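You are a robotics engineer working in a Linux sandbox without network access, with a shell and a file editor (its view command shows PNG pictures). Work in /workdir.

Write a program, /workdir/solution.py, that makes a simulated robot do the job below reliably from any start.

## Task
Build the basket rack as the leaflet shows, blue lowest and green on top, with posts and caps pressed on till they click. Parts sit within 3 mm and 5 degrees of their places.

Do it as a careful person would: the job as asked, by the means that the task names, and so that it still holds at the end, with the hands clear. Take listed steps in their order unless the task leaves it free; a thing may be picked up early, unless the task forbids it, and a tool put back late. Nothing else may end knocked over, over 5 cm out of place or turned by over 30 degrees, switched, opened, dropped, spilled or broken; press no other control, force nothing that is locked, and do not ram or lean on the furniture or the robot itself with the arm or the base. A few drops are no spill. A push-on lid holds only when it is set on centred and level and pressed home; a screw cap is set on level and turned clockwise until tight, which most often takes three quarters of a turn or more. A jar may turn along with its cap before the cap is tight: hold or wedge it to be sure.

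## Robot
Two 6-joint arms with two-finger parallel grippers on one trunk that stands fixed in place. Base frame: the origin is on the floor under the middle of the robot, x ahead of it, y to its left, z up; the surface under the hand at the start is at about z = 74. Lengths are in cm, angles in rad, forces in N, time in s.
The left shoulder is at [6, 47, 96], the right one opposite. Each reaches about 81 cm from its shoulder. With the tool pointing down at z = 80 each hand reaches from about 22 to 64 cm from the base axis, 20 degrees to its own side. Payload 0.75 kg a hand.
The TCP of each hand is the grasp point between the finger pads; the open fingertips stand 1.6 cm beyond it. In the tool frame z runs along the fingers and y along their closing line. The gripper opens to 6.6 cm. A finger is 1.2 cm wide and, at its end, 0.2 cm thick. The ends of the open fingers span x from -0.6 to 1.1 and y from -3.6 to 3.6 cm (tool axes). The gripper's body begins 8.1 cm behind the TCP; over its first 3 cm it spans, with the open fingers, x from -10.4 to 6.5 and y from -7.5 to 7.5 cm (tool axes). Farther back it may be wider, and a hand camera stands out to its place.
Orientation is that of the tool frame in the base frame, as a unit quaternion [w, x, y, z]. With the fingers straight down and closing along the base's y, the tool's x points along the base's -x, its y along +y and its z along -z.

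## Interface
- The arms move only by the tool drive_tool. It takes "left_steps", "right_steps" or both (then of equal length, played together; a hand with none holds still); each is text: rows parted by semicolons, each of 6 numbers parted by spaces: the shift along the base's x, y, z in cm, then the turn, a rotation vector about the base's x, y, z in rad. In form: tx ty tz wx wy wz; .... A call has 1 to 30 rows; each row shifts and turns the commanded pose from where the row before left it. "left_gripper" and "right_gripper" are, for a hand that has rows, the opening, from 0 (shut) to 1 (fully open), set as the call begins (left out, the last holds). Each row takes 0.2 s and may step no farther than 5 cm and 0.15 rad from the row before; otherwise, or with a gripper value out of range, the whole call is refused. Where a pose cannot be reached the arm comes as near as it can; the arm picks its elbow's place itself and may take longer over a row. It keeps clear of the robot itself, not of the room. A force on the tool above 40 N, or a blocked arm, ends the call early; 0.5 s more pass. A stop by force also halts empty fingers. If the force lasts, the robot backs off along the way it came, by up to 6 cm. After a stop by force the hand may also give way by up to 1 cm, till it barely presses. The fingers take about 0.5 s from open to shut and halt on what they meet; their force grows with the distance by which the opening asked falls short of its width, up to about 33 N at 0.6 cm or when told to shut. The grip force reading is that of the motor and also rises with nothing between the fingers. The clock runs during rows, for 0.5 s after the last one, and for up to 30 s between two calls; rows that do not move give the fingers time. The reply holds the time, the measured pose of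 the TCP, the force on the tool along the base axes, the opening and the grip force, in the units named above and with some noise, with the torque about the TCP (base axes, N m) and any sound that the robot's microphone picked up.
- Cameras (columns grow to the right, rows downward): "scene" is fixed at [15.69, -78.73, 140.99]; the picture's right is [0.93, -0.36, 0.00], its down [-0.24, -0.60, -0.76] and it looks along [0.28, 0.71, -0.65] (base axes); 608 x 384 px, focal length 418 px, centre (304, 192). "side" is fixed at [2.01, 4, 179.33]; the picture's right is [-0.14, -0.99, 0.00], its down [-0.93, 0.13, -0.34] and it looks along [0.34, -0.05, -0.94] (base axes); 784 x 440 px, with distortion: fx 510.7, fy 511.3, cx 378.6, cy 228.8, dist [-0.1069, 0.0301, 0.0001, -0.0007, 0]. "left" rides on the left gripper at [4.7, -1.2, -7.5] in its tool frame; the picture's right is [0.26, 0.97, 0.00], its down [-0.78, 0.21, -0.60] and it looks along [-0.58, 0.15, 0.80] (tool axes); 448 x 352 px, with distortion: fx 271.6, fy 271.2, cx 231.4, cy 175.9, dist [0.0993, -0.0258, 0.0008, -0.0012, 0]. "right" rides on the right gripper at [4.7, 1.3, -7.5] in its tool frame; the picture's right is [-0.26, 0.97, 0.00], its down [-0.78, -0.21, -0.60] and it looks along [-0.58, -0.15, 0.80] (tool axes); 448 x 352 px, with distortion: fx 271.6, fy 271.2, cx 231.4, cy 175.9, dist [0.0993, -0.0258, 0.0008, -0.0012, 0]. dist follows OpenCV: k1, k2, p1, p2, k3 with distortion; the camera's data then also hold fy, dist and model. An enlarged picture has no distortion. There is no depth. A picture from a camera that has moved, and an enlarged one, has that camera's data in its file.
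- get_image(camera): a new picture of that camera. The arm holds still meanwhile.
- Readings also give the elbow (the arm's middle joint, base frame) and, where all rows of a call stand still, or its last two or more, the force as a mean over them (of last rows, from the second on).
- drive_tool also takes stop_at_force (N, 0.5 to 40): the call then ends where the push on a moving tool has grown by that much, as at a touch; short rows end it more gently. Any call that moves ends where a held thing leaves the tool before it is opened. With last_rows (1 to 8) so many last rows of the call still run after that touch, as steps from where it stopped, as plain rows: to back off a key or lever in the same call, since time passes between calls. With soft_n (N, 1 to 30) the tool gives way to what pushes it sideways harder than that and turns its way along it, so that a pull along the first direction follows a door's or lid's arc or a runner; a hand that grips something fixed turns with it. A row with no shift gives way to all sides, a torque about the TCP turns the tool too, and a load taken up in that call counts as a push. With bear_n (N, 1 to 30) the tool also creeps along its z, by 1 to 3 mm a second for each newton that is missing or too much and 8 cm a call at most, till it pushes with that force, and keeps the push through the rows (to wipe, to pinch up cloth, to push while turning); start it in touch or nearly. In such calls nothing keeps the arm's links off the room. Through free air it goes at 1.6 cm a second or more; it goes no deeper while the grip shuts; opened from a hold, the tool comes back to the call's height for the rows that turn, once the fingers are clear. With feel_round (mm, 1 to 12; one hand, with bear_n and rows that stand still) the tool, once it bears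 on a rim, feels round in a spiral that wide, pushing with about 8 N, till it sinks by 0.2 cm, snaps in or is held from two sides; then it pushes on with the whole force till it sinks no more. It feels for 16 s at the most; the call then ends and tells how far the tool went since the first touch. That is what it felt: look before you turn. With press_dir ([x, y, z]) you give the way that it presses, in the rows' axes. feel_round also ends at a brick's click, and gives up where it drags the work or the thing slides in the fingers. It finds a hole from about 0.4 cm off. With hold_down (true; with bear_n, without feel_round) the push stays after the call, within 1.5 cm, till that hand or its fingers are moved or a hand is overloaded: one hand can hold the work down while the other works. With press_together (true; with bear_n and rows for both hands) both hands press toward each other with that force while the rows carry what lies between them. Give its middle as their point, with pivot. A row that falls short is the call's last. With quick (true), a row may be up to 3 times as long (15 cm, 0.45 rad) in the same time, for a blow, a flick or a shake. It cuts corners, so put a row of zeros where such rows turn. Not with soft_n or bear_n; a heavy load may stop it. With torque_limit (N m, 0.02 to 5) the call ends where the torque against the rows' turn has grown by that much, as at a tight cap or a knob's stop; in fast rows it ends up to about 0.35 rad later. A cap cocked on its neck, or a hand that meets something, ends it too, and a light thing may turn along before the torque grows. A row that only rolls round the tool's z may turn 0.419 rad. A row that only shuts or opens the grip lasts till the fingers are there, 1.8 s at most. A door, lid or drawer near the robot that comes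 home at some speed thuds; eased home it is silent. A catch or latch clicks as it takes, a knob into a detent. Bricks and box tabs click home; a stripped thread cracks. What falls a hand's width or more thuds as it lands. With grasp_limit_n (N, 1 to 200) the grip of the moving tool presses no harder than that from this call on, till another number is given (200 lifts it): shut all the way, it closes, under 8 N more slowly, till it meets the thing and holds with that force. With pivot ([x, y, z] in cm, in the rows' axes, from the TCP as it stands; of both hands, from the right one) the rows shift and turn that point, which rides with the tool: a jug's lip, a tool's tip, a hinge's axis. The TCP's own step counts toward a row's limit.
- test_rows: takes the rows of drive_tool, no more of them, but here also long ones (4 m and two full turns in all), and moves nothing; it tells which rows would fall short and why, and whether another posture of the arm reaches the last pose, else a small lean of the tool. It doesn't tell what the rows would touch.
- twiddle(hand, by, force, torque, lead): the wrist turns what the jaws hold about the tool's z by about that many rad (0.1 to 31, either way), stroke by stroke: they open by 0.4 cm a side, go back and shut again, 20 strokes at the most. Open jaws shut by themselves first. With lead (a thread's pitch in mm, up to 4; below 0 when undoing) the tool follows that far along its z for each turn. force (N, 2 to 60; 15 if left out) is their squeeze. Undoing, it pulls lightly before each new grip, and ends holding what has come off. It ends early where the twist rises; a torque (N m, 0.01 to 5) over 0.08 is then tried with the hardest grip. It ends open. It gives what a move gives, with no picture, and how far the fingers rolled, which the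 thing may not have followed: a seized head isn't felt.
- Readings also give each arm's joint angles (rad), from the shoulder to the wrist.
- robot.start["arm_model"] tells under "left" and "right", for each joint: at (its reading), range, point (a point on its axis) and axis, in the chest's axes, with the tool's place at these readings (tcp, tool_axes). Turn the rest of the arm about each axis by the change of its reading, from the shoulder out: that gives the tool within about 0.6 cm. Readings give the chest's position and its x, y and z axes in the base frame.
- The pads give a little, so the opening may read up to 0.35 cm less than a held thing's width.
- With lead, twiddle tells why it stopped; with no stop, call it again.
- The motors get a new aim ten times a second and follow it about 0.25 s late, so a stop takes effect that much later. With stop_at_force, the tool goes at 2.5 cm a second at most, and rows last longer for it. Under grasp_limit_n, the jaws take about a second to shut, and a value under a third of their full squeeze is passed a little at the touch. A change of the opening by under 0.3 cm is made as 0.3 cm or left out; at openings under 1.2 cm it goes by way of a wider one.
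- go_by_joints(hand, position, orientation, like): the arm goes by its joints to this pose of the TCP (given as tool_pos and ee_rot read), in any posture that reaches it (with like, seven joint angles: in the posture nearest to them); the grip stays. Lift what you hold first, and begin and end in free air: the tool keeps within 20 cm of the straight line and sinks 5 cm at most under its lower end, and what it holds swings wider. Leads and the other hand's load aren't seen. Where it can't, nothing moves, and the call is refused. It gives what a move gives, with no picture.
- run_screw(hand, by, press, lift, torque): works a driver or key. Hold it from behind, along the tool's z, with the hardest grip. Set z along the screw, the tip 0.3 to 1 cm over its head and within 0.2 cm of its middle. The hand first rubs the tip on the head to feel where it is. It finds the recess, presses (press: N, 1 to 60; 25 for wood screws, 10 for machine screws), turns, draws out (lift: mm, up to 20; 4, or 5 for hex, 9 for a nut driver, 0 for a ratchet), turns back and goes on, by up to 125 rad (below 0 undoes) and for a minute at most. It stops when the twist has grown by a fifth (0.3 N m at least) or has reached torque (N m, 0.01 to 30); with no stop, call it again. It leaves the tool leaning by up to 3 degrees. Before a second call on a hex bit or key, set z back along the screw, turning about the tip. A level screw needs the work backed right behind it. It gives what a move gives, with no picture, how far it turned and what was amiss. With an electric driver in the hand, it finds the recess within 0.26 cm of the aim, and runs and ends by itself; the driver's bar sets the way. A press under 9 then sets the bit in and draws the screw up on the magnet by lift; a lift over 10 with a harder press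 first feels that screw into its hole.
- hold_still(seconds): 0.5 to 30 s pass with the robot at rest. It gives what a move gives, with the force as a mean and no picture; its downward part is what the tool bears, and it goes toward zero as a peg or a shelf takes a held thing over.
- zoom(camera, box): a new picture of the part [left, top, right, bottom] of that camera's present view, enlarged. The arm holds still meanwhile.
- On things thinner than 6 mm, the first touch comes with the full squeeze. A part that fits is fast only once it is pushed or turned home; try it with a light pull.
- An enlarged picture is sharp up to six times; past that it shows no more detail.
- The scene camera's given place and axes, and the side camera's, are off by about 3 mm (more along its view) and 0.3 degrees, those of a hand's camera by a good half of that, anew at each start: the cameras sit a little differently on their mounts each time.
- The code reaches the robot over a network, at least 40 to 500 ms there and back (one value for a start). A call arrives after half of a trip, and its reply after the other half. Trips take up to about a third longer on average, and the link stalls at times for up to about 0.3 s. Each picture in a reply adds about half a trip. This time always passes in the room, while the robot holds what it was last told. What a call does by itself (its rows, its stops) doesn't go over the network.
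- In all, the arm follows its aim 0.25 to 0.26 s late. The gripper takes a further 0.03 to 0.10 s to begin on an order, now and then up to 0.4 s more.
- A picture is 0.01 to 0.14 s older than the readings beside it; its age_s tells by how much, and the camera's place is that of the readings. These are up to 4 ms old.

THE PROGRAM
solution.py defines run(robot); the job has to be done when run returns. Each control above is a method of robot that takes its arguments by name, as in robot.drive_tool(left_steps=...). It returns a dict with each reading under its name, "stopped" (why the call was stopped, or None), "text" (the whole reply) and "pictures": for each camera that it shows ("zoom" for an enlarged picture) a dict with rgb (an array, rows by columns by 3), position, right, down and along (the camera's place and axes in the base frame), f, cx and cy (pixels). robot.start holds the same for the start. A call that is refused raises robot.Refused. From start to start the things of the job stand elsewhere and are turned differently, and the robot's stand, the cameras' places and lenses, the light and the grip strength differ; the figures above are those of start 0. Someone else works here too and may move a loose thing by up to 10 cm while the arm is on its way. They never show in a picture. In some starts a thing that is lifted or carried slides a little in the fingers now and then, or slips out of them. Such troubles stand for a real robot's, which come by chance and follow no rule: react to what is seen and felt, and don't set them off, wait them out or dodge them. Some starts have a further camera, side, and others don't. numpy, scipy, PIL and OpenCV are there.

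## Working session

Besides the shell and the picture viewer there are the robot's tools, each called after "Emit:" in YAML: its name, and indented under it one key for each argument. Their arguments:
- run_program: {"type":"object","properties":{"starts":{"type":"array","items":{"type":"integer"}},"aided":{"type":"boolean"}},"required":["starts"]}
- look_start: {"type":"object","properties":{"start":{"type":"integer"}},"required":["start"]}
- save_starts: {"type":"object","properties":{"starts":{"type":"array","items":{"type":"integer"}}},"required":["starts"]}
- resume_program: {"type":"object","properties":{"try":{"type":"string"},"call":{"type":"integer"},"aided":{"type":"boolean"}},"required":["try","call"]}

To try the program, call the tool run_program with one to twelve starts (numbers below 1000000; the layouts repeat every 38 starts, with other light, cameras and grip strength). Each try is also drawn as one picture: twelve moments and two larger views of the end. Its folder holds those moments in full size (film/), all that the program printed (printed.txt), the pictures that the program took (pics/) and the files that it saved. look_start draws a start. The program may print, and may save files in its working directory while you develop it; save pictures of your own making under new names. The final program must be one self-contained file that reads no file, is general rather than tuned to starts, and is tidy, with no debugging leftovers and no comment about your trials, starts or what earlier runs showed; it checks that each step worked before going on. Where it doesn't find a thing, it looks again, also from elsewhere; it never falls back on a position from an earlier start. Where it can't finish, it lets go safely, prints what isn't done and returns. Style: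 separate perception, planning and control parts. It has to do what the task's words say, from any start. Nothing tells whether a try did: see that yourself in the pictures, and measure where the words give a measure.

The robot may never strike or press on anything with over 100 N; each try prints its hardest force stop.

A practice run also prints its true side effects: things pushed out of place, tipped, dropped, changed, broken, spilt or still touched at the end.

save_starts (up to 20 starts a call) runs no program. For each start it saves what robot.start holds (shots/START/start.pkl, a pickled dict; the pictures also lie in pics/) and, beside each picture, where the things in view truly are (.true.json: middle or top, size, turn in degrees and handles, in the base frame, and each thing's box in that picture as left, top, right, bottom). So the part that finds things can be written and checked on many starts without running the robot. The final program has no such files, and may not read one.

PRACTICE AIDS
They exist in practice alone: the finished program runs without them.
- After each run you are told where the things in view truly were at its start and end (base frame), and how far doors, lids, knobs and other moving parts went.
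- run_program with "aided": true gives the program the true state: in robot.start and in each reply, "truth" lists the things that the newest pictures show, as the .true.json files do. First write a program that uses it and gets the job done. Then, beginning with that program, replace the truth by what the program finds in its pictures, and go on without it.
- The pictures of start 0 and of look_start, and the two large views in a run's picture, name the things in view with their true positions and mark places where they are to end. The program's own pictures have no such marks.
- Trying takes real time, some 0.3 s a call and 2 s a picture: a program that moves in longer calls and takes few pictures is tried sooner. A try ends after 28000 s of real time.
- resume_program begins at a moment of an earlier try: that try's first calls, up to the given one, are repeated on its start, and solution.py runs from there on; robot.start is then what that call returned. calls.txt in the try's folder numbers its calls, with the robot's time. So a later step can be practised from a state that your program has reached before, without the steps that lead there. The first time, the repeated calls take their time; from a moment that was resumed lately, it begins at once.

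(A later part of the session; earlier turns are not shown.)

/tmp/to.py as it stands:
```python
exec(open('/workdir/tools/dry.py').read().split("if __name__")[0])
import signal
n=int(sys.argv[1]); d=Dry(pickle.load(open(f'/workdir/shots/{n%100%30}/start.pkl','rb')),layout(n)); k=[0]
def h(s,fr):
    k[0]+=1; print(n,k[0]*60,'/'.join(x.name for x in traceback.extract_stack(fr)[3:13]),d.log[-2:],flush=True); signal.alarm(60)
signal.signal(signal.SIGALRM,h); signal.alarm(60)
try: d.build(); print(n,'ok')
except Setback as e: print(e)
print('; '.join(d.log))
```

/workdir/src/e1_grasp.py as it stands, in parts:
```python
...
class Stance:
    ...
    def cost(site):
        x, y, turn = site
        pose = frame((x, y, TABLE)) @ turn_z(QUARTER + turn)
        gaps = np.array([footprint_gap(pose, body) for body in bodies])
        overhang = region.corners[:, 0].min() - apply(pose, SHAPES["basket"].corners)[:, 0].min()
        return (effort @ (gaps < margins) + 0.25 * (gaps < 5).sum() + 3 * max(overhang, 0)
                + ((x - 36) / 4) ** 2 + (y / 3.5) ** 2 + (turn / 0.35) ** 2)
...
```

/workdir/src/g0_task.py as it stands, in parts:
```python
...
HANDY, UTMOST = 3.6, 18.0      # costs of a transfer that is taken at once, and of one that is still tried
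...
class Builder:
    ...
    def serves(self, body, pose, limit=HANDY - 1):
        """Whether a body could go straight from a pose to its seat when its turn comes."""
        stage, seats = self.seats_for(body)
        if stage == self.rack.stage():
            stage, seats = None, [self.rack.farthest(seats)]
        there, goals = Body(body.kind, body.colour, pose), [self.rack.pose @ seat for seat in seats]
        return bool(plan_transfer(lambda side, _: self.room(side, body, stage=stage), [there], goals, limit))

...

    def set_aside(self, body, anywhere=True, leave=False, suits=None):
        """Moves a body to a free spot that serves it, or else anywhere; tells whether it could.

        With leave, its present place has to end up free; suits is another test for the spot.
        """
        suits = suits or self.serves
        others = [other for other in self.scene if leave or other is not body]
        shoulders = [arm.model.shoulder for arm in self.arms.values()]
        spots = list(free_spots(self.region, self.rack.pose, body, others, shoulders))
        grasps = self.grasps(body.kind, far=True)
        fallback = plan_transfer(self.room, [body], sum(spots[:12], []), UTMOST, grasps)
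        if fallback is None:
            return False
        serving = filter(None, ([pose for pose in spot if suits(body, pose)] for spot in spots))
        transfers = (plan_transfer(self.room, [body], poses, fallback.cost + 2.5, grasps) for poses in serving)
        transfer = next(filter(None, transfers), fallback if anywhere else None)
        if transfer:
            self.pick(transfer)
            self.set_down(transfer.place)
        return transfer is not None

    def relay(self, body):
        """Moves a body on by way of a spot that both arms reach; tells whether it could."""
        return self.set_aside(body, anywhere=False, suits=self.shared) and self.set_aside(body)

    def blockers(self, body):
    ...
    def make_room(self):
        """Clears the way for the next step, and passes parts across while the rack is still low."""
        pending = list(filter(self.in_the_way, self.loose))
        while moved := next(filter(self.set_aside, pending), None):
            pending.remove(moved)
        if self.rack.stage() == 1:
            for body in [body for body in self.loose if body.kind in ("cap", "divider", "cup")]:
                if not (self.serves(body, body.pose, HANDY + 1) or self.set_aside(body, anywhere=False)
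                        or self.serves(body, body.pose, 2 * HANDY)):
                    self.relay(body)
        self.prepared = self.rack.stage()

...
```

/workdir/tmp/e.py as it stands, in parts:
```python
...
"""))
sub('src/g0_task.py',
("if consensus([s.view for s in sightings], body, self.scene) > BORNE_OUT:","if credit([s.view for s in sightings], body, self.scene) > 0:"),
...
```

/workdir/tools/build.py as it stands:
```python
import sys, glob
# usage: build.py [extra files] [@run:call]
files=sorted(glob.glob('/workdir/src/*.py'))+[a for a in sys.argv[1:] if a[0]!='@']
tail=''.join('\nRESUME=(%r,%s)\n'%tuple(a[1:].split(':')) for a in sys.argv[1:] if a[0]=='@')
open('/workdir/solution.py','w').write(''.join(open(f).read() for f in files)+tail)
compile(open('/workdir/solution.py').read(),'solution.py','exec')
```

```bash
cd /workdir && cat tools/ed.py && python - <<'E'
exec(open('tools/ed.py').read())
p='src/g0_task.py'
s=open(p).read()
def rep(a,b):
    global s
    assert s.count(a)==1,a
    s=s.replace(a,b)
rep('''    def set_aside(self, body, anywhere=True, leave=False, suits=None):
        """Moves a body to a free spot that serves it, or else anywhere; tells whether it could.

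        With leave, its present place has to end up free; suits is another test for the spot.
        """''','''    def set_aside(self, body, anywhere=True, leave=False, suits=None, worth=2.5):
        """Moves a body to a free spot that serves it, or else anywhere; tells whether it could.

        With leave, its present place has to end up free. Suits is another test for the spot, and worth is
        how much more the move to a spot that passes the test may cost.
        """''')
rep("poses, fallback.cost + 2.5, grasps)","poses, fallback.cost + worth, grasps)")
rep('''        return self.set_aside(body, anywhere=False, suits=self.shared) and self.set_aside(body)
''','''        return (self.set_aside(body, anywhere=False, suits=self.shared, worth=HANDY)
                and self.set_aside(body, worth=2 * HANDY))
''')
rep('''                if not (self.serves(body, body.pose, HANDY + 1) or self.set_aside(body, anywhere=False)
                        or self.serves(body, body.pose, 2 * HANDY)):
''','''                if not (self.serves(body, body.pose, HANDY + 1) or self.set_aside(body, anywhere=False)):
''')
open(p,'w').write(s)
E
(for n in 1195 1026 1155; do timeout 280 python /tmp/to.py $n; done > /tmp/o1195.txt 2>&1 &) ; for n in 1231 1045 1237; do timeout 190 python /tmp/to.py $n; done > /tmp/o1231.txt 2>&1; cut -c1-700 /tmp/o1195.txt /tmp/o1231.txt
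```

```text
def sub(p,*pairs):
    """pairs: (old,new) or ((from,upto),new)"""
    s=open(p).read()
    for a,b in pairs:
        if isinstance(a,tuple): i=s.index(a[0]); j=s.index(a[1],i) if a[1] else len(s); s=s[:i]+b+s[j:]
        else: assert a in s,(p,a); s=s.replace(a,b)
    open(p,'w').write(s)
1195 60 advance/mount/mount/make_room/set_aside/set_aside/<genexpr>/<genexpr>/serves/plan_transfer ['1L divider(36,-18)>60,8', '1G cup(24,28)>57,23']
1195 ok
site(38,0); 1A cap(30,9)>48,48; 1G divider(36,-16)>NO; 1R divider(36,-16)>36,-18; divider(36,-18) l 4.2(1.9+0.8); 1L divider(36,-18)>60,8; 1G cup(24,28)>57,23; post(24,9) r 6.1(3.3+0.0); 2A post(24,9)>42,-25; 2A cap(21,-14)>33,-22; 3A cap(49,10)>42,24; post(22,39) l 5.0(2.7+0.2); 3G post(22,39)>45,32; post(26,-33) r 3.7(1.4+0.0); 3G post(26,-33)>42,-25; 6A divider(60,8)>44,28
1026 ok
site(38,-2); 0A divider(26,1)>46,-36; 0A post(29,-13)>48,-42; 0A cap(35,-1)>34,22; 0A cap(22,20)>NO; 0A cap(31,-6)>36,-36; 0A cap(22,20)>NO; 1A cap(22,20)>NO; 1G cap(22,20)>NO; 1R cap(22,20)>NO; 2A cap(22,20)>NO; 3A cap(22,20)>NO; post(21,35) l 6.0(3.3+0.2); 3G post(21,35)>42,26; 4A cap(22,20)>NO; 5A cap(22,20)>NO; 5G cap(22,20)>NO; 5R cap(22,20)>NO; 5L cap(22,20)>NO; 5L cup(26,17)>40,23; 7G cup(24,-22)>44,-28
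1155 ok
site(40,-2); 0A divider(35,-8)>45,-31; 0A post(28,1)>48,-37; 0A post(42,-17)>48,-46; 1A post(29,10)>39,34; 1G cup(71,22)>NO; 1R cup(71,22)>NO; 7G cup(71,22)>45,30
1231 60 advance/mount/mount/make_room/relay/set_aside/set_aside/<genexpr>/plan_transfer/cheapest ['1G cup(45,-22)>NO', '1R cup(45,-22)>38,-16']
1231 ok
site(40,2); 0A divider(44,-12)>48,-43; 0A cup(49,-3)>44,-49; 0A post(42,12)>48,46; 0A cap(39,-9)>52,-49; 0A cap(47,4)>51,36; 1G cup(45,-22)>NO; 1R cup(45,-22)>38,-16; 1L cup(38,-16)>58,34; post(45,-55) r 4.3(1.5+0.2); 3G post(45,-55)>46,-37
1045 60 advance/mount/mount/fetch/<genexpr>/set_aside/set_aside/plan_transfer/cheapest/examine ['5G cap(21,14)>NO', '5R cap(21,14)>NO']
1045 ok
site(40,0); 0A divider(29,5)>48,-44; 0A cap(30,9)>48,47; 0A cap(21,14)>NO; 1A cap(21,14)>NO; 1G cup(28,-12)>38,-46; 1G cap(21,14)>NO; 1R cap(21,14)>NO; 1G post(26,-49)>33,-25; 2A cap(21,14)>NO; 3A cap(21,14)>NO; post(24,-26) r 4.6(1.7+0.2); 3G post(24,-26)>33,-25; post(21,-39) r 7.9(5.1+0.2); 3G post(21,-39)>33,-25; post(20,24) l 9.7(5.4+0.0); 3G post(20,24)>40,23; 4A cap(21,14)>NO; 5A cap(21,14)>NO; 5G cap(21,14)>NO; 5R cap(21,14)>NO; 5L cap(21,14)>NO; 5L cup(26,15)>42,26
1237 ok
site(39,0); 0A cup(38,8)>44,29; 0A cup(31,-10)>48,-42; 0A cap(41,-11)>48,47; 1A divider(39,14)>32,20; 1G cap(29,-2)>44,36; post(64,45) l 4.1(1.4+0.1); 3G post(64,45)>50,38; 5G cap(42,19)>NO; cap(42,19) l 5.0(2.3+0.6); 5G cap(41,24)>48,42
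```

```bash
cd /workdir && cat tools/many.sh && timeout 570 tools/many.sh 0 29 /tmp/m_real.txt; cut -c1-60 /tmp/m_real.txt* | sort -n | awk '{print $1,$2,$3}' | tr '\n' ';'; grep -h "R " /tmp/m_real.txt* | cut -c1-300
```

```text
#!/bin/bash
# many.sh from to out
seq $1 $2 | xargs -P2 -I{} sh -c 'timeout 240 python /workdir/tools/dry.py {} || echo {} TIMEOUT' > $3
0 ok 17s;1 ok 24s;2 ok 13s;3 ok 17s;4 ok 16s;5 ok 18s;6 ok 20s;7 ok 23s;8 ok 18s;9 ok 38s;10 ok 25s;11 ok 16s;12 ok 16s;13 ok 24s;14 ok 29s;15 ok 15s;16 ok 26s;17 ok 39s;18 ok 24s;19 ok 20s;20 ok 29s;21 ok 27s;22 ok 36s;23 ok 14s;24 ok 18s;25 ok 27s;26 ok 41s;27 ok 24s;28 ok 26s;29 ok 28s;
```

```bash
cd /workdir && tools/many.sh 1300 1419 /tmp/m_rand.txt; grep -c " ok " /tmp/m_rand.txt; grep -v " ok " /tmp/m_rand.txt | cut -c1-500; grep -c "[0-9]R " /tmp/m_rand.txt
```

```text
Still running in the background as job /tmp/bash_jobs.1000/2454e1378752 (pid 14665).
```

```bash
cd /workdir; cat /tmp/bash_jobs.1000/2454e1378752/stdout; grep "[0-9]R " /tmp/m_rand.txt | cut -c1-420
```

```text
120
2
1328 ok 40s cpu, 346s travel site(38,-3); post(26,-3) l 4.2(1.3+0.0); 0A post(26,-3)>48,42; 0A post(36,-13)>48,-44; 0A cap(37,3)>36,29; 0A cap(38,-4)>33,-26; 1G divider(28,12)>NO; 1R divider(28,12)>51,1; 1L divider(51,1)>45,-30
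1409 ok 31s cpu, 340s travel site(40,0); 0A post(30,15)>46,50; 0A cap(34,4)>48,-42; 1A divider(24,11)>36,18; 1A post(27,-2)>48,-48; 1G cap(24,34)>NO; 1R cap(24,34)>NO; 1G post(33,50)>46,50; post(59,51) l 5.2(1.9+0.0); 3G post(59,51)>48,50; post(23,42) l 5.9(3.0+0.0); 3G post(23,42)>46,36; cap(24,34) l 8.6(6.3+0.4); 5G cap(24,34)>42,26
```

```bash
cd /workdir && python tools/build.py && python tools/smoke.py | tail -3 && python /tmp/un.py; rm -rf tmp/src_v11; cp -r src tmp/src_v11; cp solution.py tmp/solution_v11.py; wc -l solution.py; grep -n "open(\|pickle\|truth\|print(" solution.py; diff tmp/solution_v10.py solution.py | wc -l
```

```text
Setback: the right arm refused: stub
[4 0s c0] PRINT Setback: the right arm refused: stub
undefined: set()
2697 solution.py
2236:        print("Not found:", ", ".join(f"{colour} {kind}" for kind, colour in missing_from(self.scene)))
2667:                print(f"Setback: {setback}")
2678:                print(f"Setback: {setback}")
2691:        print("The rack is built.")
2695:        print(f"Given up: {setback}. Not mounted: {', '.join(left)}.")
51
```

Emit:
run_program:
  starts: [139,105,136,140]

```text
start 139: the program ran to its end; ended at 1184 s after 986 calls; force stops 0; side effects: none; picture: runs/026_start139/film.png
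truly, at the start (base frame, cm): rack basket middle [63.2, 11.1, 76.8], turned -87.0 degrees; rack basket middle [63.2, 37.8, 76.8], turned -90.0 degrees; rack basket middle [72.7, -15.2, 76.8], turned 122.0 degrees; basket divider middle [36.2, 7.6, 76.0], turned -100.0 degrees; hook-on cup middle [45.1, 31.5, 76.5], turned 54.0 degrees; hook-on cup middle [36.8, -12.2, 76.5], turned -55.0 degrees; rack post middle [42.1, 49.9, 75.0], turned -142.0 degrees; rack post middle [37.1, 21.4, 75.0], turned 2.0 degrees; rack post middle [34.3, 43.6, 75.0], turned 109.0 degrees; rack post middle [37.0, 30.9, 75.0], turned 66.0 degrees; rack post middle [48.0, 8.3, 75.0], turned -10.0 degrees; rack post middle [54.0, -29.6, 75.0], turned -127.0 degrees; rack post middle [35.8, -20.3, 75.0], turned 160.0 degrees; rack post middle [44.2, -30.2, 75.0], turned 140.0 degrees; corner cap middle [34.8, -2.7, 75.2], turned 39.0 degrees; corner cap middle [45.9, 2.1, 75.2], turned 136.0 degrees
truly, at the end (base frame, cm): rack basket middle [40.7, 2.8, 76.9], turned -89.0 degrees; rack basket middle [40.7, 2.8, 88.4], turned -89.0 degrees; rack basket middle [40.8, 2.8, 99.9], turned 91.0 degrees; basket divider middle [40.9, 2.7, 99.4], turned -179.0 degrees; hook-on cup middle [40.5, 14.2, 99.3], turned -179.0 degrees; hook-on cup middle [41.1, -8.7, 99.3], turned 1.0 degrees; rack post middle [34.1, 12.1, 82.6], turned 77.0 degrees; rack post middle [46.9, 12.4, 94.1], turned 65.0 degrees; rack post middle [46.9, 12.4, 82.6], turned 76.0 degrees; rack post middle [34.1, 12.0, 94.1], turned 62.0 degrees; rack post middle [34.6, -6.7, 94.1], turned 154.0 degrees; rack post middle [47.4, -6.4, 94.1], turned -74.0 degrees; rack post middle [34.5, -6.7, 82.6], turned -57.0 degrees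; rack post middle [47.3, -6.4, 82.6], turned -68.0 degrees; corner cap middle [47.4, -6.5, 102.7], turned 139.0 degrees; corner cap middle [47.0, 12.3, 102.7], turned 49.0 degrees
The rack is built.

start 105: the program ran to its end; ended at 1112 s after 989 calls; force stops 0; side effects: none; picture: runs/026_start105/film.png
truly, at the start (base frame, cm): rack basket middle [55.7, 5.8, 76.8], turned 81.0 degrees; rack basket middle [48.5, 28.2, 76.8], turned 172.0 degrees; rack basket middle [62.0, -26.5, 76.8], turned -17.0 degrees; basket divider middle [29.1, -3.6, 76.0], turned 16.0 degrees; hook-on cup middle [43.2, 45.7, 76.5], turned -149.0 degrees; hook-on cup middle [42.0, -10.4, 76.5], turned 91.0 degrees; rack post middle [29.9, 46.7, 75.0], turned -172.0 degrees; rack post middle [27.4, 12.9, 75.0], turned 21.0 degrees; rack post middle [28.4, 4.8, 75.0], turned -62.0 degrees; rack post middle [33.5, 31.7, 75.0], turned -80.0 degrees; rack post middle [34.1, -15.2, 75.0], turned 56.0 degrees; rack post middle [38.5, 9.5, 75.0], turned -106.0 degrees; rack post middle [48.7, -48.1, 75.0], turned -84.0 degrees; rack post middle [35.5, -42.3, 75.0], turned -56.0 degrees; corner cap middle [57.8, -12.5, 75.2], turned 32.0 degrees; corner cap middle [26.3, 25.8, 75.2], turned -9.0 degrees
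truly, at the end (base frame, cm): rack basket middle [39.4, 0.3, 76.9], turned 79.0 degrees; rack basket middle [39.4, 0.4, 88.4], turned 79.0 degrees; rack basket middle [39.3, 0.4, 99.9], turned 79.0 degrees; basket divider middle [39.3, 0.4, 99.4], turned 169.0 degrees; hook-on cup middle [41.6, 11.6, 99.3], turned 169.0 degrees; hook-on cup middle [37.2, -10.9, 99.3], turned -11.0 degrees; rack post middle [34.9, 10.8, 94.1], turned 49.0 degrees; rack post middle [47.5, 8.4, 82.6], turned 158.0 degrees; rack post middle [34.9, 10.8, 82.6], turned -142.0 degrees; rack post middle [47.4, 8.4, 94.1], turned 80.0 degrees; rack post middle [31.3, -7.6, 94.1], turned -60.0 degrees; rack post middle [43.9, -10.1, 94.1], turned -69.0 degrees; rack post middle [43.9, -10.1, 82.6], turned -160.0 degrees; rack post middle [31.4, -7.7, 82.6], turned -41.0 degrees; corner cap middle [31.3, -7.7, 102.7], turned 109.0 degrees; corner cap middle [47.4, 8.4, 102.7], turned 127.0 degrees
Setback: the cup isn't where it was
The rack is built.

start 136: the program ran to its end; ended at 1091 s after 934 calls; force stops 0; side effects: none; picture: runs/026_start136/film.png
truly, at the start (base frame, cm): rack basket middle [61.5, -19.6, 76.8], turned -12.0 degrees; rack basket middle [53.8, 25.2, 76.8], turned -83.0 degrees; rack basket middle [56.8, -46.6, 76.8], turned -87.0 degrees; basket divider middle [32.9, -2.8, 76.0], turned -118.0 degrees; hook-on cup middle [41.9, -5.8, 76.5], turned 13.0 degrees; hook-on cup middle [42.7, -42.0, 76.5], turned -53.0 degrees; rack post middle [45.7, 3.5, 75.0], turned 53.0 degrees; rack post middle [57.2, 1.7, 75.0], turned 73.0 degrees; rack post middle [38.2, 36.3, 75.0], turned -177.0 degrees; rack post middle [32.2, 27.9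, 75.0], turned -162.0 degrees; rack post middle [26.5, -37.1, 75.0], turned 172.0 degrees; rack post middle [42.8, -17.9, 75.0], turned -53.0 degrees; rack post middle [34.4, -30.7, 75.0], turned 22.0 degrees; rack post middle [32.7, -52.6, 75.0], turned -71.0 degrees; corner cap middle [26.0, 3.1, 75.2], turned -72.0 degrees; corner cap middle [40.0, 12.4, 75.2], turned -81.0 degrees
truly, at the end (base frame, cm): rack basket middle [37.3, -1.2, 76.9], turned 90.0 degrees; rack basket middle [37.3, -1.2, 88.4], turned -90.0 degrees; rack basket middle [37.4, -1.1, 99.9], turned -90.0 degrees; basket divider middle [37.4, -1.1, 99.4], turned 0.0 degrees; hook-on cup middle [37.3, 10.3, 99.3], turned -180.0 degrees; hook-on cup middle [37.4, -12.6, 99.3], turned 0.0 degrees; rack post middle [43.7, 8.2, 82.6], turned -139.0 degrees; rack post middle [30.9, 8.2, 94.1], turned -147.0 degrees; rack post middle [43.7, 8.2, 94.1], turned 61.0 degrees; rack post middle [30.9, 8.2, 82.6], turned 93.0 degrees; rack post middle [30.9, -10.6, 94.1], turned -60.0 degrees; rack post middle [43.7, -10.6, 82.6], turned -60.0 degrees; rack post middle [43.7, -10.6, 94.1], turned -60.0 degrees; rack post middle [30.9, -10.6, 82.6], turned -76.0 degrees; corner cap middle [43.8, -10.5, 102.7], turned -145.0 degrees; corner cap middle [43.7, 8.3, 102.7], turned 169.0 degrees
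The rack is built.

start 140: the program ran to its end; ended at 1501 s after 1061 calls; force stops 0; side effects: none; picture: runs/026_start140/film.png
truly, at the start (base frame, cm): rack basket middle [52.0, -2.0, 76.8], turned -90.0 degrees; rack basket middle [53.8, 26.6, 76.8], turned 85.0 degrees; rack basket middle [63.5, -32.9, 76.8], turned -171.0 degrees; basket divider middle [29.4, -4.9, 76.0], turned -93.0 degrees; hook-on cup middle [31.5, 27.6, 76.5], turned 147.0 degrees; hook-on cup middle [33.1, -23.2, 76.5], turned -176.0 degrees; rack post middle [65.0, -4.3, 75.0], turned 27.0 degrees; rack post middle [39.6, 31.2, 75.0], turned -95.0 degrees; rack post middle [38.4, 16.2, 75.0], turned -163.0 degrees; rack post middle [30.1, 14.2, 75.0], turned 77.0 degrees; rack post middle [47.8, -18.8, 75.0], turned 140.0 degrees; rack post middle [61.4, -18.3, 75.0], turned 117.0 degrees; rack post middle [43.4, -28.8, 75.0], turned -6.0 degrees; rack post middle [46.7, -45.8, 75.0], turned -50.0 degrees; corner cap middle [36.0, 5.6, 75.2], turned 177.0 degrees; corner cap middle [38.3, -0.6, 75.2], turned 102.0 degrees
truly, at the end (base frame, cm): rack basket middle [40.4, -0.6, 76.9], turned -92.0 degrees; rack basket middle [40.3, -0.6, 88.4], turned 88.0 degrees; rack basket middle [40.3, -0.6, 99.9], turned -92.0 degrees; basket divider middle [40.2, -0.5, 99.4], turned -2.0 degrees; hook-on cup middle [40.8, 10.9, 99.3], turned 178.0 degrees; hook-on cup middle [39.7, -12.0, 99.3], turned -2.0 degrees; rack post middle [46.3, -10.3, 94.1], turned -65.0 degrees; rack post middle [47.1, 8.5, 94.1], turned 74.0 degrees; rack post middle [47.2, 8.6, 82.6], turned 58.0 degrees; rack post middle [34.4, 9.1, 82.6], turned -121.0 degrees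; rack post middle [33.6, -9.7, 82.6], turned -32.0 degrees; rack post middle [34.3, 9.0, 94.1], turned -159.0 degrees; rack post middle [33.5, -9.7, 94.1], turned -63.0 degrees; rack post middle [46.3, -10.2, 82.6], turned -93.0 degrees; corner cap middle [34.3, 9.1, 102.7], turned -170.0 degrees; corner cap middle [46.3, -10.2, 102.7], turned 155.0 degrees
Setback: the cap hasn't clicked home
The rack is built.
```

```bash
cd /workdir; ls runs/026_start139 runs/026_start139/film; cat tools/mont.py; python -c "
from PIL import Image
print(Image.open('runs/026_start139/film.png').size)"; for d in runs/026_*; do grep -c snap $d/calls.txt; done; tail -3 runs/026_start139/calls.txt | cut -c1-300
```

```text
runs/026_start139:
calls.txt
film
film.png
pics
printed.txt
solution.py

runs/026_start139/film:
00_0s.png
01_47s.png
02_96s.png
03_144s.png
04_210s.png
05_288s.png
06_365s.png
07_511s.png
08_703s.png
09_864s.png
10_1015s.png
11_1184s.png
import sys, cv2, numpy as np
def mont(files, out, cols=2, scale=1.0, label=True):
    ims=[cv2.imread(f) if isinstance(f,str) else f for f in files]
    h=max(i.shape[0] for i in ims); w=max(i.shape[1] for i in ims)
    rows=(len(ims)+cols-1)//cols
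    M=np.zeros((rows*h,cols*w,3),np.uint8)
    for k,i in enumerate(ims):
        r,c=divmod(k,cols)
        M[r*h:r*h+i.shape[0],c*w:c*w+i.shape[1]]=i
        if label and isinstance(files[k],str):
            cv2.putText(M,'/'.join(files[k].split('/')[-3:]).replace('pics/','')[:-4],(c*w+3,r*h+int(14/scale)),0,0.45/scale,(0,255,255),max(1,int(round(1/scale))))
    if scale!=1: M=cv2.resize(M,None,fx=scale,fy=scale,interpolation=cv2.INTER_AREA if scale<1 else cv2.INTER_CUBIC)
    cv2.imwrite(out,M)
if __name__=='__main__':
    mont(sys.argv[4:],sys.argv[1],int(sys.argv[2]),float(sys.argv[3]))
(1280, 1000)
0
0
0
0
984 1175.9 s go_by_joints
985 1178.8 s drive_tool
986 1183.7 s drive_tool
```

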